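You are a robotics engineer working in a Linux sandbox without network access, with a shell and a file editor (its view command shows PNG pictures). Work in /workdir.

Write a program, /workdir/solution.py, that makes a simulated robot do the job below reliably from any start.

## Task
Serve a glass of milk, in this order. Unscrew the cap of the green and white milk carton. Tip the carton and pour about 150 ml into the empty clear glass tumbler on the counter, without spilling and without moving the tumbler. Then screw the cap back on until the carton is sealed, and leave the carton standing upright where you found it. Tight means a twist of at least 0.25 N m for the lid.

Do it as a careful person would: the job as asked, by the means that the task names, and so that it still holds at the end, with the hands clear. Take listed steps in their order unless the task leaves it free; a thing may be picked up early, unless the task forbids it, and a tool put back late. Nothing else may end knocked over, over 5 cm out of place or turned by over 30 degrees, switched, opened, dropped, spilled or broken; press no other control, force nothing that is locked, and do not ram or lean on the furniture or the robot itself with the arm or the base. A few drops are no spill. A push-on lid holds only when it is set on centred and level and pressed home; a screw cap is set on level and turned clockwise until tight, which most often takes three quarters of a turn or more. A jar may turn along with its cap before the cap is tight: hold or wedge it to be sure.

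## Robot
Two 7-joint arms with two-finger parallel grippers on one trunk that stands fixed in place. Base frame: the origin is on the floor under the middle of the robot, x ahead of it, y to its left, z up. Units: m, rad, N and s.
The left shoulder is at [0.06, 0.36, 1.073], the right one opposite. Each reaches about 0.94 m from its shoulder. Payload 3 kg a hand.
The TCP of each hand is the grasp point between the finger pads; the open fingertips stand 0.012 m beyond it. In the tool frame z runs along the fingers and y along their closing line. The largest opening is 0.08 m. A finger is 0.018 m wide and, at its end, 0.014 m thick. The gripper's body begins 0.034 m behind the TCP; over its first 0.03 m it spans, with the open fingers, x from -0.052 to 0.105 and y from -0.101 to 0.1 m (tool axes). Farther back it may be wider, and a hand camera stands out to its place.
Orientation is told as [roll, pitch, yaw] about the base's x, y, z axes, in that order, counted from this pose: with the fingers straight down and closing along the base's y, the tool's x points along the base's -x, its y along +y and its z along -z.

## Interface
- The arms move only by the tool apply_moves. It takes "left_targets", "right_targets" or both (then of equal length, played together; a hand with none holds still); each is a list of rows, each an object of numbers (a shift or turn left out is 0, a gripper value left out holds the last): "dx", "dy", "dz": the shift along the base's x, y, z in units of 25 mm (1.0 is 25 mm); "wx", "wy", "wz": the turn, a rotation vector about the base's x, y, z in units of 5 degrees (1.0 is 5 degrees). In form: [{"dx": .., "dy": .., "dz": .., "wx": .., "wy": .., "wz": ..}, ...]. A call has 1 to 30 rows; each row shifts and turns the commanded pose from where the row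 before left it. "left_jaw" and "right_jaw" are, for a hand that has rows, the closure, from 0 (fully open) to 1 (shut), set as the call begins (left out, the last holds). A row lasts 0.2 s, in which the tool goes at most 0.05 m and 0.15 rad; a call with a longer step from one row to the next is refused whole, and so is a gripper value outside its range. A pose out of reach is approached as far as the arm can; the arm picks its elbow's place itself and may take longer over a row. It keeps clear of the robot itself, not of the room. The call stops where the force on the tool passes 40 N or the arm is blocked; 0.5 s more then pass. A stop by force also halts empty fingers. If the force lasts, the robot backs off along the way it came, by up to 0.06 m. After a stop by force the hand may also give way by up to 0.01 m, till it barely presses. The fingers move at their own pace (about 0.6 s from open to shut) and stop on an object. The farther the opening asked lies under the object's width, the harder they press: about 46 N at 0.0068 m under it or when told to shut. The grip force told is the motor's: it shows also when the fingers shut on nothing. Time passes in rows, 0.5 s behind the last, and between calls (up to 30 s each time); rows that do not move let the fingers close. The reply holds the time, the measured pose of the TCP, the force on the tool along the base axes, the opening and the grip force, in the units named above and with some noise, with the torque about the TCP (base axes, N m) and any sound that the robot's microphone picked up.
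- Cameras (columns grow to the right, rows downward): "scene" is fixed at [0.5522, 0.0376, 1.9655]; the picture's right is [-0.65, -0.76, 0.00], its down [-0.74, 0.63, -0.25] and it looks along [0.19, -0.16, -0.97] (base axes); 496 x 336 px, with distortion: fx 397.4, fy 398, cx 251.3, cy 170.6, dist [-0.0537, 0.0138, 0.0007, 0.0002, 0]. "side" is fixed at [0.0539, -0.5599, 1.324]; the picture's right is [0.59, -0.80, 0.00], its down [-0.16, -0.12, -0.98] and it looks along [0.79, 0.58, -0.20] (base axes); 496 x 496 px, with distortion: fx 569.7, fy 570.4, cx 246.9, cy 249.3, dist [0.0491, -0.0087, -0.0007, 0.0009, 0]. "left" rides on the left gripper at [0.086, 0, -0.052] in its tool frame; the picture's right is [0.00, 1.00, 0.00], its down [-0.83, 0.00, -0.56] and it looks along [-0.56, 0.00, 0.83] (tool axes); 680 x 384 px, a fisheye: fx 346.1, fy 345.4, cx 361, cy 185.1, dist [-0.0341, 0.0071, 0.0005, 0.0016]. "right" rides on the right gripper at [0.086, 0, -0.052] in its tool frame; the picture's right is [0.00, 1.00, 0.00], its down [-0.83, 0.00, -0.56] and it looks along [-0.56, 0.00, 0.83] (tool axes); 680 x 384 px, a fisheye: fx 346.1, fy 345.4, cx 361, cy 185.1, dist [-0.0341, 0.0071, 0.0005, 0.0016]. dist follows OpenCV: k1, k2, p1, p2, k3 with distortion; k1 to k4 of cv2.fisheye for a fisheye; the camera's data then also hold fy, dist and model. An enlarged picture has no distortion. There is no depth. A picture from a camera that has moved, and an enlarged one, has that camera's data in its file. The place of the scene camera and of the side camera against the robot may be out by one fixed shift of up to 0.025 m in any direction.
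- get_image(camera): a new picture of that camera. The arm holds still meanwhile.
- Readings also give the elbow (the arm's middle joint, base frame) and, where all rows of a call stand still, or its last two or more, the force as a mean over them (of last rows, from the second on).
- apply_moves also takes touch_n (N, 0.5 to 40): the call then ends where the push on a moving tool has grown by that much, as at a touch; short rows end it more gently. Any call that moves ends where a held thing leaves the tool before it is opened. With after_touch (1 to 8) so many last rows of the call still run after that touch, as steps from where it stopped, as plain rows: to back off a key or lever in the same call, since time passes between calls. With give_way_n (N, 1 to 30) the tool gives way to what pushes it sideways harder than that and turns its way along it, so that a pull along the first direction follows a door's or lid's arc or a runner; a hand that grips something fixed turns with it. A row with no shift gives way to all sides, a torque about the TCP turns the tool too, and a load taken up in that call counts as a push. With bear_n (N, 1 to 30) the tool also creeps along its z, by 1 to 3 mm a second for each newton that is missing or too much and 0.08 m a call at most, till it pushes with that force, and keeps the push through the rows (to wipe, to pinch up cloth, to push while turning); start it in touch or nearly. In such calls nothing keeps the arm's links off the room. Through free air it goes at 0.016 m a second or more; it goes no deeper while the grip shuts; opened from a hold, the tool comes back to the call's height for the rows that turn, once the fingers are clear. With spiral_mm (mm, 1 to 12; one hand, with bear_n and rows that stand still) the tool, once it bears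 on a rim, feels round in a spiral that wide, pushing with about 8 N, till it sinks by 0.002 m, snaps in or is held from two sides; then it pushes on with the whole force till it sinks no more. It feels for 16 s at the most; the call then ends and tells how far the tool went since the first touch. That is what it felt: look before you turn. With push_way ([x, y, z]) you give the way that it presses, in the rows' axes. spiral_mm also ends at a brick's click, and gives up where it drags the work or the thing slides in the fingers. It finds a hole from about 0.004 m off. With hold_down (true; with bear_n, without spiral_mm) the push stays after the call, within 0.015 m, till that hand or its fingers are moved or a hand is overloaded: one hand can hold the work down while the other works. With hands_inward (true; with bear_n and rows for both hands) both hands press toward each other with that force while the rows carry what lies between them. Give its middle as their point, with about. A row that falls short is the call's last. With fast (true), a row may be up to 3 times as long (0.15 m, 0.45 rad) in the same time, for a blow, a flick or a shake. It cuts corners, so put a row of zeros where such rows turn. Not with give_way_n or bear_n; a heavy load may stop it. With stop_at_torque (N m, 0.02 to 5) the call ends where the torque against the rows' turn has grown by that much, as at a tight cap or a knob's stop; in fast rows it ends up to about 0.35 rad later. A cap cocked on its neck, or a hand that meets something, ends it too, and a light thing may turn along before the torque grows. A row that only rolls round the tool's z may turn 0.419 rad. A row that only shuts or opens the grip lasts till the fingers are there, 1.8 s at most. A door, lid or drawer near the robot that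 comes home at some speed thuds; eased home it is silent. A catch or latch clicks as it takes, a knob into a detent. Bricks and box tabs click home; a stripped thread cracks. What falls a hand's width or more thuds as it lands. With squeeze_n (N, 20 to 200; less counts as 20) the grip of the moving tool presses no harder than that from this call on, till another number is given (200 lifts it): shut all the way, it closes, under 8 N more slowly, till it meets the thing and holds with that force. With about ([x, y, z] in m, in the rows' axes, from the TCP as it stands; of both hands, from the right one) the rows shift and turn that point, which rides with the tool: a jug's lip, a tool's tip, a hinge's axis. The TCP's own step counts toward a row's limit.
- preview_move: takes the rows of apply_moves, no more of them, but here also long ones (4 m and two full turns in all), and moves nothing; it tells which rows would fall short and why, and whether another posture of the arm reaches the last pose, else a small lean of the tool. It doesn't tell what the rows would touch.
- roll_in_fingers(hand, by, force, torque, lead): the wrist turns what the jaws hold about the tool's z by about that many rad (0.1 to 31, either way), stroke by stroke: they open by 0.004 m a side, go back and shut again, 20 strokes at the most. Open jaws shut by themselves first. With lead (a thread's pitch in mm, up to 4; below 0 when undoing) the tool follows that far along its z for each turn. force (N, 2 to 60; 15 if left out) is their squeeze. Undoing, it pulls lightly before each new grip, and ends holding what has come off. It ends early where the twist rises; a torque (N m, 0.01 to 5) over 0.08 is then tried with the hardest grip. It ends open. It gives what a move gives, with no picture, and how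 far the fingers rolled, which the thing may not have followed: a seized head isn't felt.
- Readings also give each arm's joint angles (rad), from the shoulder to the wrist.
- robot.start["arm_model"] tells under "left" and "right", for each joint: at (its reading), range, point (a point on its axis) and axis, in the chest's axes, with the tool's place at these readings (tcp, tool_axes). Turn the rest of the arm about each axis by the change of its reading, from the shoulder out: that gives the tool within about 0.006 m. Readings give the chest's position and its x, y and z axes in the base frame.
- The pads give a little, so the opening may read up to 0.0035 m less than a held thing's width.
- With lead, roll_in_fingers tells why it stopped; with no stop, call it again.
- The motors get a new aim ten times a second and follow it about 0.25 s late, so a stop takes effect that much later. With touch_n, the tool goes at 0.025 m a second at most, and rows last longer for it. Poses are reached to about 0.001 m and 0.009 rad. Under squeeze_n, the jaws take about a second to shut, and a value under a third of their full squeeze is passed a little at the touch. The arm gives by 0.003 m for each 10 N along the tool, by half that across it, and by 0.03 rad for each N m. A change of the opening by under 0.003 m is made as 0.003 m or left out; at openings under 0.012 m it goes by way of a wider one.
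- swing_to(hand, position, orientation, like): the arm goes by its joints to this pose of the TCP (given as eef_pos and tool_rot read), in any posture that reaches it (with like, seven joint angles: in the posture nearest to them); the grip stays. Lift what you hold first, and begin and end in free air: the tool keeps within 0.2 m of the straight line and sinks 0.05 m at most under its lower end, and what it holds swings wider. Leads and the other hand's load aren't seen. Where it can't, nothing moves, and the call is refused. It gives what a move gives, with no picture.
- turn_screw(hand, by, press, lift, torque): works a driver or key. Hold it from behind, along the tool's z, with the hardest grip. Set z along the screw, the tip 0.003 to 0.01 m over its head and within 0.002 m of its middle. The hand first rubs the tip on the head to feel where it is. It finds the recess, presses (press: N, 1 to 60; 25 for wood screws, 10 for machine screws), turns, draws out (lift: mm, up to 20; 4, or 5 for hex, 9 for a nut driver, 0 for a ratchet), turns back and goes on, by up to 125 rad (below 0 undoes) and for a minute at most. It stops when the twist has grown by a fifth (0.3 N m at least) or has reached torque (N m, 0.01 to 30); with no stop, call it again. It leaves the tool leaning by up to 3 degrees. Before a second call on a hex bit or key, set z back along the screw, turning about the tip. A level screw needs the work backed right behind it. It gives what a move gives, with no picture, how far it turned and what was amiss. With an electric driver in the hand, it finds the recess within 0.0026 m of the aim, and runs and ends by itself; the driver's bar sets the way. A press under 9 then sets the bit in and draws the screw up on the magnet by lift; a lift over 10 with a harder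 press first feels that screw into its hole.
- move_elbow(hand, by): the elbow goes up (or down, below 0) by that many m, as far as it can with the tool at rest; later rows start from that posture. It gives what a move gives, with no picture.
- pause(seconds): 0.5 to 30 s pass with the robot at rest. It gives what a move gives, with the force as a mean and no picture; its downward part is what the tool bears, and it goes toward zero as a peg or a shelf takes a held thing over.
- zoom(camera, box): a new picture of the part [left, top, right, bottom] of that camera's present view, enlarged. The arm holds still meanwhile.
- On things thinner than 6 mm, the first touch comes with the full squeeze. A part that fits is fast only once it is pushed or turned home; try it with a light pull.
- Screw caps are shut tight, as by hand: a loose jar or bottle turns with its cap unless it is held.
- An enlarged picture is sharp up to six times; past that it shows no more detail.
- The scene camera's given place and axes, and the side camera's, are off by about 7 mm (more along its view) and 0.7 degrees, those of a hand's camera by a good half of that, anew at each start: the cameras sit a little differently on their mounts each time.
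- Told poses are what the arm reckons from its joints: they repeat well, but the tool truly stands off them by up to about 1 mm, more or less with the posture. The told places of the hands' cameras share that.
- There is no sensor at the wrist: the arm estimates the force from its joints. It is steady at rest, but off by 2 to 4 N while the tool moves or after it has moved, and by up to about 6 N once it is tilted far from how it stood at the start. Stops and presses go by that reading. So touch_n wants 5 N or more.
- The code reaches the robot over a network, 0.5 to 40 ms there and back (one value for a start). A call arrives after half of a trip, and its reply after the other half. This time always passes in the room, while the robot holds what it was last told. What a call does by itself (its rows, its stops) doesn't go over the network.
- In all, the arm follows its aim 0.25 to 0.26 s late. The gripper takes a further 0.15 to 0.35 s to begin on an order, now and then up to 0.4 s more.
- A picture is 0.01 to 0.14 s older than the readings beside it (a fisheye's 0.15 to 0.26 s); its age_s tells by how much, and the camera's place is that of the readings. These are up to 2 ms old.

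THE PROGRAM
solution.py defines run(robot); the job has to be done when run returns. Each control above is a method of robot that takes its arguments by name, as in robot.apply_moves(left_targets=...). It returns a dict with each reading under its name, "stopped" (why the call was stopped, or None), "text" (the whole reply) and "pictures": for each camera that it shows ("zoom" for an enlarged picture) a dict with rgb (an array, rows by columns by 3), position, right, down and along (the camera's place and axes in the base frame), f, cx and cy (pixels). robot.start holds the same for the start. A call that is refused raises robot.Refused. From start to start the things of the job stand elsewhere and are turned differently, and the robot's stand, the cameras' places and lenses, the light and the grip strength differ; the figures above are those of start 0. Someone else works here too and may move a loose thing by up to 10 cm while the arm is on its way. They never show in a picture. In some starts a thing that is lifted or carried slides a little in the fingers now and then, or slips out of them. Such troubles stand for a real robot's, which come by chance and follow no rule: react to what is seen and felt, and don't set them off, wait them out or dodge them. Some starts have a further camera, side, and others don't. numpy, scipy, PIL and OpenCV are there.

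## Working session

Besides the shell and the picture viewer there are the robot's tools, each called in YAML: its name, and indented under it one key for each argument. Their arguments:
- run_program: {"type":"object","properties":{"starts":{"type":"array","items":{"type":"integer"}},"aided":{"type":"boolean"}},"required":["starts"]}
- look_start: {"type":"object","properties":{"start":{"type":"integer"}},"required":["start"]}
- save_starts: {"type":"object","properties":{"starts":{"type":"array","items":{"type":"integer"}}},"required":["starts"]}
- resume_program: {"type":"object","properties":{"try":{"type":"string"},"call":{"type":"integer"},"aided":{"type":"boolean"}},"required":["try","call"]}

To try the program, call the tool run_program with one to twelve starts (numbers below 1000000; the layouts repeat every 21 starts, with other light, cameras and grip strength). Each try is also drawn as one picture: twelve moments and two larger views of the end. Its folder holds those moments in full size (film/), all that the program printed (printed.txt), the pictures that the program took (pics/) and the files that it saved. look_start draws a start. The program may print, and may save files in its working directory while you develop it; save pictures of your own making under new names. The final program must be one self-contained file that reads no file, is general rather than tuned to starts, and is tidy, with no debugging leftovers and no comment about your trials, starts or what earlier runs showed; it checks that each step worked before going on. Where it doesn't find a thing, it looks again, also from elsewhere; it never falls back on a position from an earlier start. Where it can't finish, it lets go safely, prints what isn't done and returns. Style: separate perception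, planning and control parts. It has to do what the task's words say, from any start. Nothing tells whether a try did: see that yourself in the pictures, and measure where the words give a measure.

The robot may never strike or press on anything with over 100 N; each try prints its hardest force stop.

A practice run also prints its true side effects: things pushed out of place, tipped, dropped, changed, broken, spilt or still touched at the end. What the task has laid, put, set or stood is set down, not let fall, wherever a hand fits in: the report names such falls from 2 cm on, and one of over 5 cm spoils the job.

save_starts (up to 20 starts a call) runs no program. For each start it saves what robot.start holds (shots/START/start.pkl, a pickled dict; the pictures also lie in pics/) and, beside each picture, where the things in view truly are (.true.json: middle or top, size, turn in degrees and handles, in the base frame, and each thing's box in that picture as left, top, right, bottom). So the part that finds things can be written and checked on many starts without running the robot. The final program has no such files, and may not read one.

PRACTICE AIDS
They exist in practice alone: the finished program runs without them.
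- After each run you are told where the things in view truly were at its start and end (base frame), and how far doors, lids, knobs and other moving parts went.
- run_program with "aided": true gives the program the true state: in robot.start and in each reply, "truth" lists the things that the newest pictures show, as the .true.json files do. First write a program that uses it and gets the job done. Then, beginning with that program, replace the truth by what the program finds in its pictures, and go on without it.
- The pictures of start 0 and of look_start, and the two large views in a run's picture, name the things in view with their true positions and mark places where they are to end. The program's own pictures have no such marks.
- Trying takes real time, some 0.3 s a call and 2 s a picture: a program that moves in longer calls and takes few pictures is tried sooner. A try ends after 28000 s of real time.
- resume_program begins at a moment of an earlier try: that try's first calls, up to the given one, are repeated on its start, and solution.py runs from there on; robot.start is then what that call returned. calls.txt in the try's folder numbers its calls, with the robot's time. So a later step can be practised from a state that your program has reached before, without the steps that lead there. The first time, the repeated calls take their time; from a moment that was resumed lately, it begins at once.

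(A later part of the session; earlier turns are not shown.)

run_program:
  starts: [0,3,4,5,6,7,9,12,14,17,19,21]
  aided: true

```text
start 0: the program ran to its end; ended at 219 s after 102 calls; force stops 0; side effects: milk carton/cap on the floor; picture: runs/007_start0/film.png
truly, at the start (base frame, m): milk carton middle [0.795, 0.083, 1.016], turned -10.0 degrees; tumbler middle [0.811, -0.273, 0.946], turned 152.0 degrees; lid middle [0.795, 0.083, 1.131], turned -10.0 degrees
truly, at the end (base frame, m): milk carton middle [0.784, 0.086, 1.016], turned -10.0 degrees; tumbler middle [0.811, -0.273, 0.946], turned 152.0 degrees
truly, parts that move: microwave power dial turns from 0 (shut) to 180 (open) degrees: 180 at the start, 180 to 180 on the way, 180 at the end; microwave door turns from 0 (shut) to 100 (open) degrees: 0 at the start, 0 to 0 on the way, 0 at the end; microwave timer dial turns from 0 (shut) to 300 (open) degrees: 0 at the start, 0 to 0 on the way, 0 at the end; microwave turntable turns from 0 (shut) to 90 (open) degrees: 0 at the start, 0 to 0 on the way, 0 at the end
#end

start 3: the program ran to its end; ended at 222 s after 100 calls; force stops 0; side effects: none; picture: runs/007_start3/film.png
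truly, at the start (base frame, m): milk carton middle [0.843, 0.102, 1.016], turned -129.0 degrees; tumbler middle [0.856, -0.163, 0.946], turned -151.0 degrees; lid middle [0.843, 0.102, 1.131], turned -129.0 degrees; microwave power dial middle [0.95, -0.404, 1.094], turned to 180.0 degrees (shut 0.0, open 180.0)
truly, at the end (base frame, m): milk carton middle [0.843, 0.102, 1.016], turned -129.0 degrees; tumbler middle [0.856, -0.163, 0.946], turned -151.0 degrees; lid middle [0.843, 0.102, 1.131], turned -46.0 degrees; microwave door middle [0.978, -0.174, 1.041], turned to 0.0 degrees (shut 0.0, open 100.0)
truly, parts that move: microwave power dial turns from 0 (shut) to 180 (open) degrees: 180 at the start, 180 to 180 on the way, 180 at the end; microwave door turns from 0 (shut) to 100 (open) degrees: 0 at the start, 0 to 0 on the way, 0 at the end; microwave turntable turns from 0 (shut) to 90 (open) degrees: 0 at the start, 0 to 0 on the way, 0 at the end; microwave timer dial turns from 0 (shut) to 300 (open) degrees: 0 at the start, 0 to 0 on the way, 0 at the end
#end

start 4: the program ran to its end; ended at 218 s after 98 calls; force stops 0; side effects: none; picture: runs/007_start4/film.png
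truly, at the start (base frame, m): milk carton middle [0.823, -0.092, 1.016], turned 81.0 degrees; tumbler middle [0.691, -0.015, 0.946], turned 76.0 degrees; lid middle [0.823, -0.092, 1.131], turned 81.0 degrees; microwave power dial middle [0.85, -0.404, 1.094], turned to 180.0 degrees (shut 0.0, open 180.0); microwave door middle [0.878, -0.174, 1.041], turned to 0.0 degrees (shut 0.0, open 100.0); microwave timer dial middle [0.85, -0.404, 0.997], turned to 0.0 degrees (shut 0.0, open 300.0)
truly, at the end (base frame, m): milk carton middle [0.821, -0.091, 1.016], turned 81.0 degrees; tumbler middle [0.691, -0.015, 0.946], turned 76.0 degrees; lid middle [0.821, -0.091, 1.131], turned 73.0 degrees; microwave door middle [0.878, -0.174, 1.041], turned to 0.0 degrees (shut 0.0, open 100.0); microwave power dial middle [0.85, -0.404, 1.094], turned to 180.0 degrees (shut 0.0, open 180.0)
truly, parts that move: microwave power dial turns from 0 (shut) to 180 (open) degrees: 180 at the start, 180 to 180 on the way, 180 at the end; microwave door turns from 0 (shut) to 100 (open) degrees: 0 at the start, 0 to 0 on the way, 0 at the end; microwave timer dial turns from 0 (shut) to 300 (open) degrees: 0 at the start, 0 to 0 on the way, 0 at the end; microwave turntable turns from 0 (shut) to 90 (open) degrees: 0 at the start, 0 to 0 on the way, 0 at the end
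#end

start 5: the program ran to its end; ended at 232 s after 102 calls; force stops 0; side effects: none; picture: runs/007_start5/film.png
truly, at the start (base frame, m): milk carton middle [0.809, 0.068, 1.016], turned -107.0 degrees; tumbler middle [0.779, -0.157, 0.946], turned 60.0 degrees; lid middle [0.809, 0.068, 1.131], turned -107.0 degrees
truly, at the end (base frame, m): milk carton middle [0.793, 0.073, 1.016], turned -107.0 degrees; tumbler middle [0.779, -0.157, 0.946], turned 60.0 degrees; lid middle [0.802, 0.091, 1.132], turned 44.0 degrees; steel tumbler middle [0.978, 0.278, 0.999], turned -90.0 degrees; microwave door middle [0.928, -0.174, 1.041], turned to 0.0 degrees (shut 0.0, open 100.0); yellow spoon middle [0.979, 0.344, 1.052], turned 0.0 degrees
truly, parts that move: microwave power dial turns from 0 (shut) to 180 (open) degrees: 180 at the start, 180 to 180 on the way, 180 at the end; microwave door turns from 0 (shut) to 100 (open) degrees: 0 at the start, 0 to 0 on the way, 0 at the end; microwave timer dial turns from 0 (shut) to 300 (open) degrees: 0 at the start, 0 to 0 on the way, 0 at the end; microwave turntable turns from 0 (shut) to 90 (open) degrees: 0 at the start, 0 to 0 on the way, 0 at the end
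#end

start 6: the program ran to its end; ended at 216 s after 100 calls; force stops 0; side effects: none; picture: runs/007_start6/film.png
truly, at the start (base frame, m): milk carton middle [0.928, 0.106, 1.016], turned -171.0 degrees; tumbler middle [0.918, -0.121, 0.946], turned -162.0 degrees
truly, at the end (base frame, m): milk carton middle [0.929, 0.106, 1.016], turned -171.0 degrees; tumbler middle [0.918, -0.121, 0.946], turned -162.0 degrees; lid middle [0.929, 0.106, 1.131], turned -71.0 degrees; microwave door middle [0.978, -0.174, 1.041], turned to 0.0 degrees (shut 0.0, open 100.0); steel tumbler middle [1.028, 0.278, 0.999], turned -90.0 degrees
truly, parts that move: microwave power dial turns from 0 (shut) to 180 (open) degrees: 180 at the start, 180 to 180 on the way, 180 at the end; microwave door turns from 0 (shut) to 100 (open) degrees: 0 at the start, 0 to 0 on the way, 0 at the end; microwave turntable turns from 0 (shut) to 90 (open) degrees: 0 at the start, 0 to 0 on the way, 0 at the end; microwave timer dial turns from 0 (shut) to 300 (open) degrees: 0 at the start, 0 to 0 on the way, 0 at the end
#end

start 7: the program ran to its end; ended at 211 s after 98 calls; force stops 0; side effects: none; picture: runs/007_start7/film.png
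truly, at the start (base frame, m): milk carton middle [0.819, 0.094, 1.016], turned 69.0 degrees; tumbler middle [0.81, -0.198, 0.946], turned -62.0 degrees; lid middle [0.819, 0.094, 1.131], turned 69.0 degrees
truly, at the end (base frame, m): milk carton middle [0.82, 0.093, 1.016], turned 69.0 degrees; tumbler middle [0.81, -0.198, 0.946], turned -62.0 degrees; lid middle [0.82, 0.093, 1.131], turned 80.0 degrees; steel tumbler middle [0.978, 0.328, 0.999], turned -90.0 degrees; microwave door middle [0.928, -0.124, 1.041], turned to 0.0 degrees (shut 0.0, open 100.0)
truly, parts that move: microwave door turns from 0 (shut) to 100 (open) degrees: 0 at the start, 0 to 0 on the way, 0 at the end; microwave power dial turns from 0 (shut) to 180 (open) degrees: 180 at the start, 180 to 180 on the way, 180 at the end; microwave timer dial turns from 0 (shut) to 300 (open) degrees: 0 at the start, 0 to 0 on the way, 0 at the end; microwave turntable turns from 0 (shut) to 90 (open) degrees: 0 at the start, 0 to 0 on the way, 0 at the end
#end

start 9: the program ran to its end; ended at 201 s after 102 calls; force stops 1, the hardest at 40 N; side effects: milk carton tipped; spilled 381 ml or g; spilled 29 ml, which were soaked up; something was spilt; picture: runs/007_start9/film.png
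truly, at the start (base frame, m): milk carton middle [0.743, -0.109, 1.016], turned -36.0 degrees; tumbler middle [0.873, -0.241, 0.946], turned 46.0 degrees; lid middle [0.743, -0.109, 1.131], turned -36.0 degrees; microwave power dial middle [0.9, -0.404, 1.094], turned to 180.0 degrees (shut 0.0, open 180.0)
truly, at the end (base frame, m): milk carton middle [0.761, -0.331, 0.938], turned -108.0 degrees; tumbler middle [0.873, -0.241, 0.946], turned 46.0 degrees; lid middle [0.825, -0.124, 0.905], turned -55.0 degrees; microwave door middle [0.928, -0.174, 1.041], turned to -0.0 degrees (shut 0.0, open 100.0)
truly, parts that move: microwave power dial turns from 0 (shut) to 180 (open) degrees: 180 at the start, 180 to 180 on the way, 180 at the end; microwave door turns from 0 (shut) to 100 (open) degrees: 0 at the start, 0 to 0 on the way, -0 at the end; microwave timer dial turns from 0 (shut) to 300 (open) degrees: 0 at the start, 0 to 0 on the way, 0 at the end; microwave turntable turns from 0 (shut) to 90 (open) degrees: 0 at the start, 0 to 0 on the way, 0 at the end
#end

start 12: the program ran to its end; ended at 220 s after 100 calls; force stops 0; side effects: none; picture: runs/007_start12/film.png
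truly, at the start (base frame, m): milk carton middle [0.855, 0.026, 1.016], turned -46.0 degrees; tumbler middle [0.833, -0.139, 0.946], turned -20.0 degrees; lid middle [0.855, 0.026, 1.131], turned -46.0 degrees; microwave power dial middle [0.9, -0.404, 1.094], turned to 180.0 degrees (shut 0.0, open 180.0); microwave door middle [0.928, -0.174, 1.041], turned to 0.0 degrees (shut 0.0, open 100.0); microwave timer dial middle [0.9, -0.404, 0.997], turned to 0.0 degrees (shut 0.0, open 300.0)
truly, at the end (base frame, m): milk carton middle [0.854, 0.025, 1.016], turned -46.0 degrees; tumbler middle [0.833, -0.139, 0.946], turned -20.0 degrees; lid middle [0.854, 0.025, 1.131], turned 55.0 degrees; microwave door middle [0.928, -0.174, 1.041], turned to 0.0 degrees (shut 0.0, open 100.0); microwave power dial middle [0.9, -0.404, 1.094], turned to 180.0 degrees (shut 0.0, open 180.0)
truly, parts that move: microwave power dial turns from 0 (shut) to 180 (open) degrees: 180 at the start, 180 to 180 on the way, 180 at the end; microwave door turns from 0 (shut) to 100 (open) degrees: 0 at the start, 0 to 0 on the way, 0 at the end; microwave timer dial turns from 0 (shut) to 300 (open) degrees: 0 at the start, 0 to 0 on the way, 0 at the end; microwave turntable turns from 0 (shut) to 90 (open) degrees: 0 at the start, 0 to 0 on the way, 0 at the end
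#end

start 14: the program ran to its end; ended at 261 s after 102 calls; force stops 1, the hardest at 40 N; side effects: milk carton broken; picture: runs/007_start14/film.png
truly, at the start (base frame, m): milk carton middle [0.91, 0.067, 1.016], turned -59.0 degrees; tumbler middle [0.873, -0.103, 0.946], turned 155.0 degrees; lid middle [0.91, 0.067, 1.131], turned -59.0 degrees
truly, at the end (base frame, m): milk carton middle [0.913, 0.068, 1.016], turned -60.0 degrees; tumbler middle [0.873, -0.103, 0.946], turned 155.0 degrees; lid middle [0.864, 0.055, 0.905], turned 160.0 degrees; microwave door middle [0.978, -0.174, 1.041], turned to 0.0 degrees (shut 0.0, open 100.0)
truly, parts that move: microwave power dial turns from 0 (shut) to 180 (open) degrees: 180 at the start, 180 to 180 on the way, 180 at the end; microwave door turns from 0 (shut) to 100 (open) degrees: 0 at the start, 0 to 0 on the way, 0 at the end; microwave timer dial turns from 0 (shut) to 300 (open) degrees: 0 at the start, 0 to 0 on the way, 0 at the end; microwave turntable turns from 0 (shut) to 90 (open) degrees: 0 at the start, 0 to 0 on the way, 0 at the end
#end

start 17: the program ran to its end; ended at 221 s after 100 calls; force stops 0; side effects: none; picture: runs/007_start17/film.png
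truly, at the start (base frame, m): milk carton middle [0.779, -0.017, 1.016], turned -98.0 degrees; tumbler middle [0.806, -0.287, 0.946], turned 8.0 degrees; lid middle [0.779, -0.017, 1.131], turned -98.0 degrees; microwave power dial middle [0.85, -0.454, 1.094], turned to 180.0 degrees (shut 0.0, open 180.0); microwave door middle [0.878, -0.224, 1.041], turned to 0.0 degrees (shut 0.0, open 100.0); yellow spoon middle [0.929, 0.294, 1.052], turned 0.0 degrees; microwave timer dial middle [0.85, -0.454, 0.997], turned to 0.0 degrees (shut 0.0, open 300.0)
truly, at the end (base frame, m): milk carton middle [0.776, -0.016, 1.016], turned -98.0 degrees; tumbler middle [0.806, -0.287, 0.946], turned 8.0 degrees; lid middle [0.776, -0.016, 1.131], turned -60.0 degrees; microwave door middle [0.878, -0.224, 1.041], turned to 0.0 degrees (shut 0.0, open 100.0); steel tumbler middle [0.928, 0.228, 0.999], turned -90.0 degrees
truly, parts that move: microwave power dial turns from 0 (shut) to 180 (open) degrees: 180 at the start, 180 to 180 on the way, 180 at the end; microwave door turns from 0 (shut) to 100 (open) degrees: 0 at the start, 0 to 0 on the way, 0 at the end; microwave timer dial turns from 0 (shut) to 300 (open) degrees: 0 at the start, 0 to 0 on the way, 0 at the end; microwave turntable turns from 0 (shut) to 90 (open) degrees: 0 at the start, 0 to 0 on the way, 0 at the end
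#end

start 19: the program ran to its end; ended at 215 s after 98 calls; force stops 0; side effects: none; picture: runs/007_start19/film.png
truly, at the start (base frame, m): milk carton middle [0.796, 0.08, 1.016], turned 147.0 degrees; tumbler middle [0.754, -0.062, 0.946], turned 174.0 degrees; lid middle [0.796, 0.08, 1.131], turned 147.0 degrees; microwave power dial middle [0.9, -0.404, 1.094], turned to 180.0 degrees (shut 0.0, open 180.0)
truly, at the end (base frame, m): milk carton middle [0.794, 0.08, 1.016], turned 147.0 degrees; tumbler middle [0.754, -0.062, 0.946], turned 174.0 degrees; lid middle [0.794, 0.08, 1.131], turned 70.0 degrees; steel tumbler middle [0.978, 0.278, 0.999], turned -90.0 degrees; yellow spoon middle [0.979, 0.344, 1.052], turned 0.0 degrees; green beaker middle [0.976, 0.352, 0.987], turned -90.0 degrees; wooden spoon middle [0.9, 0.334, 0.907], turned -180.0 degrees
truly, parts that move: microwave power dial turns from 0 (shut) to 180 (open) degrees: 180 at the start, 180 to 180 on the way, 180 at the end; microwave door turns from 0 (shut) to 100 (open) degrees: 0 at the start, 0 to 0 on the way, 0 at the end; microwave timer dial turns from 0 (shut) to 300 (open) degrees: 0 at the start, 0 to 0 on the way, 0 at the end; microwave turntable turns from 0 (shut) to 90 (open) degrees: 0 at the start, 0 to 0 on the way, 0 at the end
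#end

start 21: the program ran to its end; ended at 216 s after 98 calls; force stops 0; side effects: none; picture: runs/007_start21/film.png
truly, at the start (base frame, m): milk carton middle [0.795, 0.083, 1.016], turned -10.0 degrees; tumbler middle [0.811, -0.273, 0.946], turned 152.0 degrees; lid middle [0.795, 0.083, 1.131], turned -10.0 degrees; microwave power dial middle [0.95, -0.403, 1.094], turned to 180.0 degrees (shut 0.0, open 180.0); microwave door middle [0.978, -0.174, 1.041], turned to 0.0 degrees (shut 0.0, open 100.0)
truly, at the end (base frame, m): milk carton middle [0.795, 0.084, 1.016], turned -10.0 degrees; tumbler middle [0.811, -0.273, 0.946], turned 152.0 degrees; lid middle [0.795, 0.084, 1.131], turned -20.0 degrees
truly, parts that move: microwave power dial turns from 0 (shut) to 180 (open) degrees: 180 at the start, 180 to 180 on the way, 180 at the end; microwave door turns from 0 (shut) to 100 (open) degrees: 0 at the start, 0 to 0 on the way, 0 at the end; microwave timer dial turns from 0 (shut) to 300 (open) degrees: 0 at the start, 0 to 0 on the way, 0 at the end; microwave turntable turns from 0 (shut) to 90 (open) degrees: 0 at the start, 0 to 0 on the way, 0 at the end
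#end
```

```bash
cd /workdir && for s in 0 5; do echo == $s; cat runs/007_start$s/log.txt | cut -c1-260; done
```

```text
== 0
start: t=0.0 F [0. 0. 0.] w 0.0801 carton [0.795 0.083 1.016] -10.0 0 lid [0.795 0.083 1.131] 0 glass [ 0.811 -0.273]
surveyed: t=35.2 F [1.4 1.5 0.3] w 0.0801 carton [0.795 0.083 1.016] -10.0 0 lid [0.795 0.083 1.131] 0 glass [ 0.811 -0.273]
plan right 2.3398205743331077 -10.000000000000002 0.75
ready: t=39.5 F [ 0.9 -1.9  2.2] w 0.0801 carton [0.795 0.083 1.016] -10.0 0 lid [0.795 0.083 1.131] 0 glass [ 0.811 -0.273]
standoff: t=41.7 F [ 1.3 -0.3  3. ] w 0.0801 carton [0.795 0.083 1.016] -10.0 0 lid [0.795 0.083 1.131] 0 glass [ 0.811 -0.273]
standoff: t=43.2 F [-1.2  0.4  2.8] w 0.0801 carton [0.795 0.083 1.016] -10.0 0 lid [0.795 0.083 1.131] 0 glass [ 0.811 -0.273]
gripped: t=47.2 F [-1.2 -0.7  2.8] w 0.0665 carton [0.795 0.084 1.017] -10.0 0 lid [0.795 0.084 1.131] 0 glass [ 0.811 -0.273]
carry: t=48.6 F [ 0.1 -1.5 -6.5] w 0.0665 carton [0.794 0.085 1.037] -10.0 1 lid [0.795 0.086 1.151] 1 glass [ 0.811 -0.273]
carry: t=50.3 F [-0.2  0.7 -5.4] w 0.0665 carton [0.776 0.034 1.036] -10.0 1 lid [0.776 0.036 1.151] 1 glass [ 0.811 -0.273]
carry: t=53.7 F [ 2.3  0.2 -6. ] w 0.0665 carton [0.585 0.034 1.036] -10.0 1 lid [0.585 0.035 1.151] 1 glass [ 0.811 -0.273]
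carry: t=55.9 F [ 0.3  0.6 -4. ] w 0.0665 carton [ 0.585 -0.06   1.037] -10.0 1 lid [ 0.586 -0.059  1.151] 1 glass [ 0.811 -0.273]
cap: t=60.4 F [2.4 1.4 0.6] w 0.0801 carton [ 0.585 -0.059  1.037] -10.0 1 lid [ 0.585 -0.058  1.152] 1 glass [ 0.811 -0.273]
cap: t=61.8 F [ 2.  -0.8  1.9] w 0.0801 carton [ 0.585 -0.059  1.037] -10.0 1 lid [ 0.585 -0.059  1.151] 1 glass [ 0.811 -0.273]
#44 t=95.0 roll_in_fingers STOP: it has come off its thread and is still held
#44 roll_in_fingers text: fingers rolled: -4.904
#44 roll_in_fingers text: strokes: 4
['fingers rolled: -4.904', 'strokes: 4', 'stopped: it has come off its thread and is still held']
off: t=95.0 F [ 2.1  0.3 -0.3] w 0.0262 carton [ 0.585 -0.06   1.037] -10.0 0 lid [ 0.587 -0.059  1.159] 1 glass [ 0.811 -0.273]
lifted: t=96.9 F [ 1.3 -0.1 -0.1] w 0.0259 carton [ 0.585 -0.06   1.037] -10.0 0 lid [ 0.586 -0.06   1.195] 1 glass [ 0.811 -0.273]
pouring -50.0 2.1709226492357985
watch: t=114.5 F [ 0.1 -0.6  1.3] w 0.0259 carton [ 0.585 -0.06   1.037] -10.0 0 lid [ 0.779 -0.091  1.08 ] 35 glass [ 0.811 -0.273]
beside: t=122.0 F [-1.4 -1.6 -4.8] w 0.0665 carton [ 0.734 -0.334  1.036] -50.0 3 lid [ 0.779 -0.091  1.08 ] 35 glass [ 0.811 -0.273]
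tilted: t=128.2 F [-2.  -1.6 -4.8] w 0.0665 carton [ 0.721 -0.346  1.02 ] -53.0 50 lid [ 0.779 -0.091  1.08 ] 35 glass [ 0.811 -0.273]
final 0.0
poured: t=134.5 F [-0.4 -2.3 -5. ] w 0.0665 carton [ 0.734 -0.334  1.035] -50.0 4 lid [ 0.779 -0.091  1.08 ] 35 glass [ 0.811 -0.273]
back: t=154.7 F [ 1.9 -0.5 -1.2] w 0.0259 carton [ 0.584 -0.059  1.034] -10.0 5 lid [ 0.588 -0.059  1.193] 0 glass [ 0.811 -0.273]
back: t=154.7 F [ 0.7 -0.6 -5.8] w 0.0665 carton [ 0.584 -0.059  1.034] -10.0 5 lid [ 0.588 -0.059  1.193] 0 glass [ 0.811 -0.273]
seat: t=161.2 F [ 3.3 -1.1  1.2] w 0.0259 carton [ 0.584 -0.059  1.034] -10.0 4 lid [ 0.587 -0.059  1.16 ] 0 glass [ 0.811 -0.273]
borne: t=163.0 F [ 3.3 -0.1  3.9] w 0.0259 carton [ 0.584 -0.059  1.034] -10.0 5 lid [ 0.588 -0.06   1.155] 0 glass [ 0.811 -0.273]
[ 0.0008 -0.0005 -0.0017]
#81 t=186.8 roll_in_fingers STOP: the grip shut on nothing
#81 roll_in_fingers text: heard: thud, thud
#81 roll_in_fingers text: fingers rolled: 5.236
#81 roll_in_fingers text: strokes: 2
['fingers rolled: 5.236', 'strokes: 2', 'stopped: the grip shut on nothing']
rolled: t=186.8 F [ 0.3  0.4 -0.1] w 0.0 carton [ 0.584 -0.059  1.034] -10.0 4 lid [ 0.588 -0.06   1.155] 0 glass [ 0.811 -0.273]
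#83 t=188.8 roll_in_fingers STOP: the jaws are shut, and hold nothing
#83 roll_in_fingers text: fingers rolled: 0.0
#83 roll_in_fingers text: strokes: 0
['fingers rolled: 0.0', 'strokes: 0', 'stopped: the jaws are shut, and hold nothing']
rolled: t=188.8 F [ 0.3  0.2 -0.1] w 0.0 carton [ 0.584 -0.059  1.034] -10.0 4 lid [ 0.588 -0.06   1.155] 0 glass [ 0.811 -0.273]
#85 t=190.9 roll_in_fingers STOP: the jaws are shut, and hold nothing
#85 roll_in_fingers text: fingers rolled: 0.0
#85 roll_in_fingers text: strokes: 0
['fingers rolled: 0.0', 'strokes: 0', 'stopped: the jaws are shut, and hold nothing']
rolled: t=190.9 F [0.2 0.3 0. ] w 0.0 carton [ 0.584 -0.059  1.034] -10.0 4 lid [ 0.588 -0.06   1.155] 0 glass [ 0.811 -0.273]
capped: t=195.9 F [0.9 0.1 0.6] w 0.0801 carton [ 0.583 -0.059  1.034] -10.0 4 lid [ 0.588 -0.06   1.155] 0 glass [ 0.811 -0.273]
over: t=210.2 F [ 0.6 -0.3 -5.7] w 0.0665 carton [0.793 0.085 1.034] -10.0 4 lid [ 0.588 -0.06   1.155] 0 glass [ 0.811 -0.273]
#98 t=212.3 apply_moves STOP: stopped in row 8 (right hand): the force on the tool changed by as much as was asked; the commanded pose now lies on the row's line, as far along as the tool got
down: t=212.3 F [-0.1 -0.7 -2.1] w 0.0665 carton [0.793 0.085 1.018] -10.0 4 lid [ 0.588 -0.06   1.155] 0 glass [ 0.811 -0.273]
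[-0.0001 -0.0002  0.0034]
end: t=219.2 F [ 1.1 -0.8  1.6] w 0.0794 carton [0.784 0.086 1.016] -10.0 0 lid [ 0.588 -0.06   1.155] 0 glass [ 0.811 -0.273]
== 5
start: t=0.0 F [0. 0. 0.] w 0.08 carton [0.809 0.068 1.016] -107.0 0 lid [0.809 0.068 1.131] 0 glass [ 0.779 -0.157]
surveyed: t=35.9 F [-1.  -0.2 -0.1] w 0.08 carton [0.809 0.068 1.016] -107.0 0 lid [0.809 0.068 1.131] 0 glass [ 0.779 -0.157]
plan right 0.7007713049581995 -17.0 0.7
ready: t=39.3 F [ 2.4  0.5 -1.3] w 0.08 carton [0.809 0.068 1.016] -107.0 0 lid [0.809 0.068 1.131] 0 glass [ 0.779 -0.157]
standoff: t=41.5 F [ 0.5  0.3 -2. ] w 0.08 carton [0.809 0.068 1.016] -107.0 0 lid [0.809 0.068 1.131] 0 glass [ 0.779 -0.157]
standoff: t=43.1 F [ 0.   0.4 -1.6] w 0.08 carton [0.809 0.068 1.016] -107.0 0 lid [0.809 0.068 1.131] 0 glass [ 0.779 -0.157]
gripped: t=47.0 F [-0.1 -4.  -0.6] w 0.0666 carton [0.809 0.068 1.017] -107.0 0 lid [0.809 0.069 1.131] 0 glass [ 0.779 -0.157]
carry: t=48.4 F [  2.3  -0.3 -10.8] w 0.0666 carton [0.81  0.068 1.036] -107.0 0 lid [0.81  0.069 1.151] 0 glass [ 0.779 -0.157]
carry: t=50.2 F [ 1.3 -0.4 -9.3] w 0.0666 carton [0.789 0.018 1.037] -108.0 0 lid [0.789 0.019 1.151] 0 glass [ 0.779 -0.157]
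carry: t=53.8 F [ 1.8 -1.5 -9.5] w 0.0666 carton [0.584 0.018 1.037] -107.0 0 lid [0.585 0.018 1.152] 0 glass [ 0.779 -0.157]
carry: t=55.8 F [ 1.4  1.3 -9.8] w 0.0664 carton [ 0.585 -0.062  1.034] -107.0 2 lid [ 0.589 -0.063  1.149] 2 glass [ 0.779 -0.157]
cap: t=60.4 F [ 0.8 -0.8  2.2] w 0.08 carton [ 0.585 -0.061  1.034] -107.0 2 lid [ 0.589 -0.062  1.149] 2 glass [ 0.779 -0.157]
cap: t=61.8 F [-0.7  0.5  2.4] w 0.08 carton [ 0.585 -0.061  1.034] -107.0 2 lid [ 0.589 -0.062  1.149] 2 glass [ 0.779 -0.157]
#44 t=95.4 roll_in_fingers STOP: it has come off its thread and is still held
#44 roll_in_fingers text: fingers rolled: -5.079
#44 roll_in_fingers text: strokes: 4
['fingers rolled: -5.079', 'strokes: 4', 'stopped: it has come off its thread and is still held']
off: t=95.4 F [-1.  -0.5  0. ] w 0.0262 carton [ 0.585 -0.061  1.034] -107.0 1 lid [ 0.588 -0.062  1.158] 1 glass [ 0.779 -0.157]
lifted: t=97.4 F [-0.9 -0.6  0.3] w 0.0262 carton [ 0.585 -0.061  1.034] -107.0 1 lid [ 0.588 -0.062  1.192] 2 glass [ 0.779 -0.157]
pouring -29.999999999999996 0.5320260484810901
watch: t=114.7 F [ 1.1 -0.5  2.8] w 0.026 carton [ 0.585 -0.061  1.034] -107.0 1 lid [0.747 0.025 1.081] 35 glass [ 0.779 -0.157]
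beside: t=121.1 F [  1.6  -0.3 -11.4] w 0.0664 carton [ 0.728 -0.241  1.032] -120.0 5 lid [0.747 0.025 1.081] 35 glass [ 0.779 -0.157]
tilted: t=127.4 F [-1.7  0.6 -8.2] w 0.0666 carton [ 0.717 -0.259  1.017] -120.0 50 lid [0.747 0.025 1.081] 34 glass [ 0.779 -0.157]
final 0.0
poured: t=133.7 F [  1.   -1.4 -10.7] w 0.0664 carton [ 0.727 -0.241  1.03 ] -120.0 7 lid [0.747 0.025 1.08 ] 34 glass [ 0.779 -0.157]
back: t=152.1 F [-0.4 -1.7  1.5] w 0.026 carton [ 0.582 -0.061  1.031] -107.0 7 lid [ 0.587 -0.061  1.192] 0 glass [ 0.779 -0.157]
back: t=152.1 F [ -0.4  -2.4 -10.2] w 0.0664 carton [ 0.582 -0.061  1.031] -107.0 7 lid [ 0.587 -0.061  1.192] 0 glass [ 0.779 -0.157]
seat: t=160.4 F [-0.7 -1.1  0.4] w 0.026 carton [ 0.582 -0.061  1.031] -107.0 7 lid [ 0.588 -0.062  1.161] 0 glass [ 0.779 -0.157]
borne: t=162.2 F [-0.9 -0.8  1.6] w 0.026 carton [ 0.582 -0.061  1.031] -107.0 7 lid [ 0.588 -0.062  1.153] 0 glass [ 0.779 -0.157]
[ 0.0004  0.     -0.0039]
#81 t=198.5 roll_in_fingers STOP: the grip shut on nothing
#81 roll_in_fingers text: fingers rolled: 8.378
#81 roll_in_fingers text: strokes: 3
['fingers rolled: 8.378', 'strokes: 3', 'stopped: the grip shut on nothing']
rolled: t=198.5 F [-0.3  0.4  1.2] w 0.0 carton [ 0.582 -0.061  1.031] -107.0 7 lid [ 0.602 -0.052  1.15 ] 14 glass [ 0.779 -0.157]
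#83 t=200.6 roll_in_fingers STOP: the jaws are shut, and hold nothing
#83 roll_in_fingers text: fingers rolled: 0.0
#83 roll_in_fingers text: strokes: 0
['fingers rolled: 0.0', 'strokes: 0', 'stopped: the jaws are shut, and hold nothing']
rolled: t=200.6 F [-0.4  0.5  0.9] w 0.0 carton [ 0.582 -0.061  1.031] -107.0 7 lid [ 0.602 -0.051  1.15 ] 13 glass [ 0.779 -0.157]
#85 t=202.7 roll_in_fingers STOP: the jaws are shut, and hold nothing
#85 roll_in_fingers text: fingers rolled: 0.0
#85 roll_in_fingers text: strokes: 0
['fingers rolled: 0.0', 'strokes: 0', 'stopped: the jaws are shut, and hold nothing']
rolled: t=202.7 F [-0.4  0.5  0.8] w 0.0 carton [ 0.582 -0.061  1.031] -107.0 7 lid [ 0.602 -0.051  1.15 ] 13 glass [ 0.779 -0.157]
capped: t=207.6 F [-1.5  0.4  0.5] w 0.0798 carton [ 0.582 -0.061  1.031] -107.0 7 lid [ 0.603 -0.051  1.146] 39 glass [ 0.779 -0.157]
over: t=222.2 F [  1.8  -0.9 -10.4] w 0.0664 carton [0.807 0.069 1.032] -107.0 7 lid [0.827 0.079 1.147] 38 glass [ 0.779 -0.157]
#98 t=224.4 apply_moves STOP: stopped in row 8 (right hand): the force on the tool changed by as much as was asked; the commanded pose now lies on the row's line, as far along as the tool got
down: t=224.4 F [ 1.9 -0.1 -7.9] w 0.0664 carton [0.806 0.069 1.019] -107.0 7 lid [0.826 0.079 1.134] 38 glass [ 0.779 -0.157]
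[-0.0002 -0.0001  0.0076]
end: t=231.8 F [ 1.2 -0.3 -2. ] w 0.0796 carton [0.793 0.073 1.016] -107.0 0 lid [0.802 0.091 1.132] 35 glass [ 0.779 -0.157]
```

```bash
cd /workdir && for s in 9 14; do echo == $s; cat runs/007_start$s/log.txt | cut -c1-260; done
```

```text
== 9
start: t=0.0 F [0. 0. 0.] w 0.0801 carton [ 0.743 -0.109  1.016] -36.0 0 lid [ 0.743 -0.109  1.131] 0 glass [ 0.873 -0.241]
surveyed: t=34.6 F [-2.  -1.1  2. ] w 0.0801 carton [ 0.743 -0.109  1.016] -36.0 0 lid [ 0.743 -0.109  1.131] 0 glass [ 0.873 -0.241]
plan right 2.3316196676015792 -36.0 0.7
ready: t=39.1 F [-2.4  4.5  3.5] w 0.0801 carton [ 0.743 -0.109  1.016] -36.0 0 lid [ 0.743 -0.109  1.131] 0 glass [ 0.873 -0.241]
standoff: t=41.2 F [-1.4  6.2  4.5] w 0.0801 carton [ 0.743 -0.109  1.016] -36.0 0 lid [ 0.743 -0.109  1.131] 0 glass [ 0.873 -0.241]
standoff: t=43.0 F [-3.1  6.6  2.8] w 0.0801 carton [ 0.743 -0.109  1.016] -36.0 0 lid [ 0.743 -0.109  1.131] 0 glass [ 0.873 -0.241]
gripped: t=47.0 F [-2.1  7.7  5. ] w 0.0665 carton [ 0.743 -0.109  1.016] -36.0 0 lid [ 0.743 -0.109  1.131] 0 glass [ 0.873 -0.241]
carry: t=48.6 F [-3.4  5.8 -5.9] w 0.0665 carton [ 0.743 -0.109  1.035] -36.0 1 lid [ 0.744 -0.108  1.15 ] 1 glass [ 0.873 -0.241]
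carry: t=50.8 F [-2.2  1.6  4.7] w 0.0677 carton [ 0.728 -0.067  1.018] -39.0 3 lid [ 0.728 -0.06   1.132] 3 glass [ 0.873 -0.241]
miss right [-0.0007  0.0007 -0.004 ] [ 0.58   -0.0561  1.06   -0.6283  1.5708  3.1416] [-0.072  0.543  1.061  2.114 -1.909  1.883 -0.796]
carry: t=53.6 F [-1.5  5.2  0.3] w 0.0666 carton [ 0.591 -0.064  1.01 ] -37.0 4 lid [ 0.584 -0.06   1.125] 4 glass [ 0.873 -0.241]
carry: t=54.7 F [-1.7  7.5  1.7] w 0.0666 carton [ 0.592 -0.068  1.015] -37.0 5 lid [ 0.584 -0.063  1.129] 5 glass [ 0.873 -0.241]
cap: t=59.4 F [-2.1 -1.3  2.4] w 0.0801 carton [ 0.592 -0.068  1.015] -37.0 5 lid [ 0.585 -0.063  1.129] 5 glass [ 0.873 -0.241]
cap: t=60.8 F [-2.1 -3.   0.7] w 0.0801 carton [ 0.592 -0.068  1.015] -37.0 5 lid [ 0.585 -0.063  1.129] 5 glass [ 0.873 -0.241]
#44 t=97.1 roll_in_fingers STOP: it has come off its thread and is still held
#44 roll_in_fingers text: fingers rolled: -5.079
#44 roll_in_fingers text: strokes: 4
['fingers rolled: -5.079', 'strokes: 4', 'stopped: it has come off its thread and is still held']
off: t=97.1 F [-2.2 -2.2  1.2] w 0.0258 carton [ 0.591 -0.067  1.013] -36.0 2 lid [ 0.588 -0.064  1.135] 1 glass [ 0.873 -0.241]
lifted: t=99.0 F [-1.4  0.8  1.3] w 0.0258 carton [ 0.591 -0.067  1.013] -36.0 2 lid [ 0.588 -0.064  1.171] 0 glass [ 0.873 -0.241]
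pouring -40.0 2.233352476668898
#54 t=116.1 apply_moves STOP: stopped in row 4 (left hand): the held thing left the tool; the commanded pose is now the measured one
#54 apply_moves text: heard: thud
watch: t=116.1 F [-2.3 -0.4  1.8] w 0.0 carton [ 0.591 -0.067  1.013] -36.0 2 lid [ 0.825 -0.124  0.905] 180 glass [ 0.873 -0.241]
#57 t=123.5 apply_moves STOP: stopped in row 14 (right hand): the force on the tool passed its limit at 40 N (the readings are from after the stop); the commanded pose is now the measured one
#57 apply_moves text: stops so far: 1, the hardest at 40 N
beside: t=123.5 F [-7.4  5.7  2.1] w 0.067 carton [ 0.722 -0.309  1.005] -44.0 36 lid [ 0.825 -0.124  0.905] 180 glass [ 0.873 -0.241]
#59 t=125.8 apply_moves STOP: stopped in row 9 (right hand): the held thing left the tool; the commanded pose is now the measured one
#59 apply_moves text: stops so far: 1, the hardest at 40 N
#60 apply_moves text: stops so far: 1, the hardest at 40 N
#61 apply_moves text: stops so far: 1, the hardest at 40 N
tilted: t=129.9 F [-2.8  6.   3.1] w 0.0 carton [ 0.761 -0.331  0.938] -108.0 90 lid [ 0.825 -0.124  0.905] 180 glass [ 0.873 -0.241]
#63 apply_moves text: stops so far: 1, the hardest at 40 N
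#64 apply_moves text: stops so far: 1, the hardest at 40 N
#65 apply_moves text: stops so far: 1, the hardest at 40 N
final 0.0
poured: t=136.1 F [-3.1  4.9  4.8] w 0.0 carton [ 0.761 -0.331  0.938] -108.0 90 lid [ 0.825 -0.124  0.905] 180 glass [ 0.873 -0.241]
#67 apply_moves text: stops so far: 1, the hardest at 40 N
#68 apply_moves text: stops so far: 1, the hardest at 40 N
#70 apply_moves text: stops so far: 1, the hardest at 40 N
#71 apply_moves text: stops so far: 1, the hardest at 40 N
#72 apply_moves text: stops so far: 1, the hardest at 40 N
#73 apply_moves text: stops so far: 1, the hardest at 40 N
back: t=156.3 F [-2.4 -0.5  2.2] w 0.0 carton [ 0.761 -0.331  0.938] -108.0 90 lid [ 0.825 -0.124  0.905] 180 glass [ 0.873 -0.241]
back: t=156.3 F [-3.7  7.6  5. ] w 0.0 carton [ 0.761 -0.331  0.938] -108.0 90 lid [ 0.825 -0.124  0.905] 180 glass [ 0.873 -0.241]
#75 apply_moves text: stops so far: 1, the hardest at 40 N
#77 apply_moves text: stops so far: 1, the hardest at 40 N
seat: t=163.0 F [-3.  -1.3  1.9] w 0.0 carton [ 0.761 -0.331  0.938] -108.0 90 lid [ 0.825 -0.124  0.905] 180 glass [ 0.873 -0.241]
#79 apply_moves text: stops so far: 1, the hardest at 40 N
borne: t=164.8 F [-2.  -2.4  2.2] w 0.0 carton [ 0.761 -0.331  0.938] -108.0 90 lid [ 0.825 -0.124  0.905] 180 glass [ 0.873 -0.241]
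[-0.0001  0.     -0.0016]
#81 t=166.8 roll_in_fingers STOP: the jaws are shut, and hold nothing
#81 roll_in_fingers text: stops so far: 1, the hardest at 40 N
#81 roll_in_fingers text: fingers rolled: 0.0
#81 roll_in_fingers text: strokes: 0
['fingers rolled: 0.0', 'strokes: 0', 'stopped: the jaws are shut, and hold nothing']
rolled: t=166.8 F [-2.2 -2.4  2.3] w 0.0 carton [ 0.761 -0.331  0.938] -108.0 90 lid [ 0.825 -0.124  0.905] 180 glass [ 0.873 -0.241]
#83 t=168.9 roll_in_fingers STOP: the jaws are shut, and hold nothing
#83 roll_in_fingers text: stops so far: 1, the hardest at 40 N
#83 roll_in_fingers text: fingers rolled: 0.0
#83 roll_in_fingers text: strokes: 0
['fingers rolled: 0.0', 'strokes: 0', 'stopped: the jaws are shut, and hold nothing']
rolled: t=168.9 F [-2.1 -2.3  2.3] w 0.0 carton [ 0.761 -0.331  0.938] -108.0 90 lid [ 0.825 -0.124  0.905] 180 glass [ 0.873 -0.241]
#85 t=170.9 roll_in_fingers STOP: the jaws are shut, and hold nothing
#85 roll_in_fingers text: stops so far: 1, the hardest at 40 N
#85 roll_in_fingers text: fingers rolled: 0.0
#85 roll_in_fingers text: strokes: 0
['fingers rolled: 0.0', 'strokes: 0', 'stopped: the jaws are shut, and hold nothing']
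rolled: t=170.9 F [-2.  -2.4  2.2] w 0.0 carton [ 0.761 -0.331  0.938] -108.0 90 lid [ 0.825 -0.124  0.905] 180 glass [ 0.873 -0.241]
#87 apply_moves text: stops so far: 1, the hardest at 40 N
#88 apply_moves text: stops so far: 1, the hardest at 40 N
#89 apply_moves text: stops so far: 1, the hardest at 40 N
capped: t=179.1 F [-1.5 -1.5  1.9] w 0.0801 carton [ 0.761 -0.331  0.938] -108.0 90 lid [ 0.825 -0.124  0.905] 180 glass [ 0.873 -0.241]
#91 apply_moves text: stops so far: 1, the hardest at 40 N
#92 apply_moves text: stops so far: 1, the hardest at 40 N
#93 apply_moves text: stops so far: 1, the hardest at 40 N
#94 apply_moves text: stops so far: 1, the hardest at 40 N
#95 apply_moves text: stops so far: 1, the hardest at 40 N
#96 apply_moves text: stops so far: 1, the hardest at 40 N
over: t=191.8 F [-2.2  7.3  2.5] w 0.0 carton [ 0.761 -0.331  0.938] -108.0 90 lid [ 0.825 -0.124  0.905] 180 glass [ 0.873 -0.241]
#98 apply_moves text: stops so far: 1, the hardest at 40 N
down: t=194.0 F [-2.   8.1  3. ] w 0.0 carton [ 0.761 -0.331  0.938] -108.0 90 lid [ 0.825 -0.124  0.905] 180 glass [ 0.873 -0.241]
[ 0.0002  0.0002 -0.0039]
#99 apply_moves text: stops so far: 1, the hardest at 40 N
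#100 apply_moves text: stops so far: 1, the hardest at 40 N
#101 apply_moves text: stops so far: 1, the hardest at 40 N
end: t=201.3 F [-2.4  4.9  1.3] w 0.0801 carton [ 0.761 -0.331  0.938] -108.0 90 lid [ 0.825 -0.124  0.905] 180 glass [ 0.873 -0.241]
== 14
start: t=0.0 F [0. 0. 0.] w 0.08 carton [0.91  0.067 1.016] -59.0 0 lid [0.91  0.067 1.131] 0 glass [ 0.873 -0.103]
surveyed: t=34.9 F [-0.2  0.1  0.9] w 0.08 carton [0.91  0.067 1.016] -59.0 0 lid [0.91  0.067 1.131] 0 glass [ 0.873 -0.103]
plan left 3.401973977577138 30.999999999999993 0.75
ready: t=38.3 F [-0.5  3.9  1.3] w 0.08 carton [0.91  0.067 1.016] -59.0 0 lid [0.91  0.067 1.131] 0 glass [ 0.873 -0.103]
standoff: t=40.8 F [-1.7  1.7  2.1] w 0.08 carton [0.91  0.067 1.016] -59.0 0 lid [0.91  0.067 1.131] 0 glass [ 0.873 -0.103]
standoff: t=42.3 F [-1.5  1.5  0.5] w 0.08 carton [0.91  0.067 1.016] -59.0 0 lid [0.91  0.067 1.131] 0 glass [ 0.873 -0.103]
gripped: t=46.5 F [-1.8  1.5  0.6] w 0.0665 carton [0.91  0.067 1.016] -59.0 0 lid [0.91  0.067 1.131] 0 glass [ 0.873 -0.103]
carry: t=47.8 F [-1.5  1.9 -6.5] w 0.0665 carton [0.911 0.067 1.035] -59.0 0 lid [0.911 0.067 1.15 ] 0 glass [ 0.873 -0.103]
carry: t=49.7 F [ 0.5  1.8 -4.2] w 0.0665 carton [0.89  0.117 1.036] -59.0 1 lid [0.891 0.117 1.15 ] 1 glass [ 0.873 -0.103]
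carry: t=54.7 F [ 0.3  1.  -5.2] w 0.0665 carton [0.584 0.116 1.035] -59.0 1 lid [0.585 0.116 1.15 ] 1 glass [ 0.873 -0.103]
carry: t=56.4 F [-0.8  3.4 -4.9] w 0.0665 carton [0.584 0.062 1.036] -60.0 1 lid [0.584 0.063 1.15 ] 1 glass [ 0.873 -0.103]
cap: t=61.0 F [-0.5  0.3 -1.4] w 0.08 carton [0.584 0.062 1.036] -60.0 1 lid [0.584 0.063 1.15 ] 1 glass [ 0.873 -0.103]
cap: t=62.3 F [-0.9  1.1 -0.9] w 0.08 carton [0.584 0.062 1.036] -60.0 1 lid [0.584 0.063 1.15 ] 1 glass [ 0.873 -0.103]
#44 t=96.4 roll_in_fingers STOP: it has come off its thread and is still held
#44 roll_in_fingers text: fingers rolled: -6.475
#44 roll_in_fingers text: strokes: 4
['fingers rolled: -6.475', 'strokes: 4', 'stopped: it has come off its thread and is still held']
off: t=96.4 F [-0.2  0.7 -1.4] w 0.0261 carton [0.584 0.062 1.036] -59.0 0 lid [0.583 0.063 1.16 ] 0 glass [ 0.873 -0.103]
lifted: t=98.4 F [-1.8  0.6 -2.2] w 0.026 carton [0.584 0.062 1.036] -59.0 0 lid [0.584 0.063 1.194] 1 glass [ 0.873 -0.103]
pouring 29.999999999999996 0.5313331513556266
watch: t=117.9 F [-1.8 -0.6  0. ] w 0.026 carton [0.584 0.062 1.036] -59.0 0 lid [ 0.754 -0.244  1.081] 34 glass [ 0.873 -0.103]
beside: t=123.9 F [-1.2  1.6 -5.1] w 0.0665 carton [ 0.823 -0.018  1.035] -60.0 0 lid [ 0.754 -0.244  1.081] 34 glass [ 0.873 -0.103]
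tilted: t=130.3 F [-0.7  3.1 -4.5] w 0.0665 carton [ 0.814 -0.002  1.02 ] -60.0 50 lid [ 0.754 -0.244  1.081] 34 glass [ 0.873 -0.103]
final 0.0
poured: t=136.6 F [-1.2  2.6 -5.7] w 0.0665 carton [ 0.824 -0.018  1.035] -60.0 0 lid [ 0.754 -0.244  1.081] 34 glass [ 0.873 -0.103]
back: t=153.6 F [-1.1  1.  -1.8] w 0.026 carton [0.584 0.062 1.035] -59.0 1 lid [0.583 0.063 1.195] 1 glass [ 0.873 -0.103]
back: t=153.6 F [-0.3  2.6 -4.8] w 0.0665 carton [0.584 0.062 1.035] -59.0 1 lid [0.583 0.063 1.195] 1 glass [ 0.873 -0.103]
seat: t=164.0 F [-0.3  0.3 -1.9] w 0.026 carton [0.584 0.062 1.035] -59.0 1 lid [0.584 0.063 1.163] 1 glass [ 0.873 -0.103]
#81 t=165.3 apply_moves STOP: stopped in row 5 (left hand): the force on the tool passed its limit at 40 N (the readings are from after the stop); the commanded pose is now the measured one
#81 apply_moves text: stops so far: 1, the hardest at 40 N
borne: t=165.3 F [ 1.4  0.4 -5.1] w 0.026 carton [0.584 0.062 1.035] -59.0 0 lid [0.584 0.063 1.153] 0 glass [ 0.873 -0.103]
[ 0.0005  0.     -0.0067]
#83 t=204.3 roll_in_fingers STOP: the grip shut on nothing
#83 roll_in_fingers text: heard: crack
#83 roll_in_fingers text: stops so far: 1, the hardest at 40 N
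#83 roll_in_fingers text: fingers rolled: 6.475
#83 roll_in_fingers text: strokes: 3
['fingers rolled: 6.475', 'strokes: 3', 'stopped: the grip shut on nothing']
rolled: t=204.3 F [ 0.9  0.1 -2.9] w 0.0191 carton [0.584 0.062 1.035] -59.0 1 lid [0.532 0.077 1.08 ] 27 glass [ 0.873 -0.103]
#85 t=231.3 roll_in_fingers STOP: the twist at the wrist rose to the torque asked for
#85 roll_in_fingers text: stops so far: 1, the hardest at 40 N
#85 roll_in_fingers text: fingers rolled: 3.962
#85 roll_in_fingers text: strokes: 4
['fingers rolled: 3.962', 'strokes: 4', 'stopped: the twist at the wrist rose to the torque asked for']
rolled: t=231.3 F [-2.3 -0.1 -1.8] w 0.031 carton [0.584 0.062 1.034] -60.0 1 lid [0.536 0.078 1.078] 36 glass [ 0.873 -0.103]
#87 apply_moves text: stops so far: 1, the hardest at 40 N
#88 apply_moves text: stops so far: 1, the hardest at 40 N
#89 apply_moves text: stops so far: 1, the hardest at 40 N
capped: t=236.3 F [ 0.1  0.8 -3.1] w 0.08 carton [0.584 0.062 1.034] -60.0 1 lid [0.536 0.078 1.078] 36 glass [ 0.873 -0.103]
#91 apply_moves text: stops so far: 1, the hardest at 40 N
#92 apply_moves text: stops so far: 1, the hardest at 40 N
#93 apply_moves text: stops so far: 1, the hardest at 40 N
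#94 apply_moves text: stops so far: 1, the hardest at 40 N
#95 apply_moves text: stops so far: 1, the hardest at 40 N
#96 apply_moves text: stops so far: 1, the hardest at 40 N
over: t=251.6 F [-0.1  3.1 -5. ] w 0.0611 carton [0.911 0.066 1.035] -61.0 1 lid [0.864 0.082 1.079] 35 glass [ 0.873 -0.103]
#98 t=253.9 apply_moves STOP: stopped in row 9 (left hand): the force on the tool changed by as much as was asked; the commanded pose now lies on the row's line, as far along as the tool got
#98 apply_moves text: stops so far: 1, the hardest at 40 N
down: t=253.9 F [-0.7  3.2 -2.7] w 0.0611 carton [0.911 0.067 1.017] -60.0 1 lid [0.864 0.082 1.061] 36 glass [ 0.873 -0.103]
[0.0005 0.0002 0.0021]
#99 apply_moves text: heard: thud
#99 apply_moves text: stops so far: 1, the hardest at 40 N
#100 apply_moves text: stops so far: 1, the hardest at 40 N
#101 apply_moves text: stops so far: 1, the hardest at 40 N
end: t=261.2 F [1.  2.  0.6] w 0.08 carton [0.913 0.068 1.016] -60.0 0 lid [0.864 0.055 0.905] 180 glass [ 0.873 -0.103]
```

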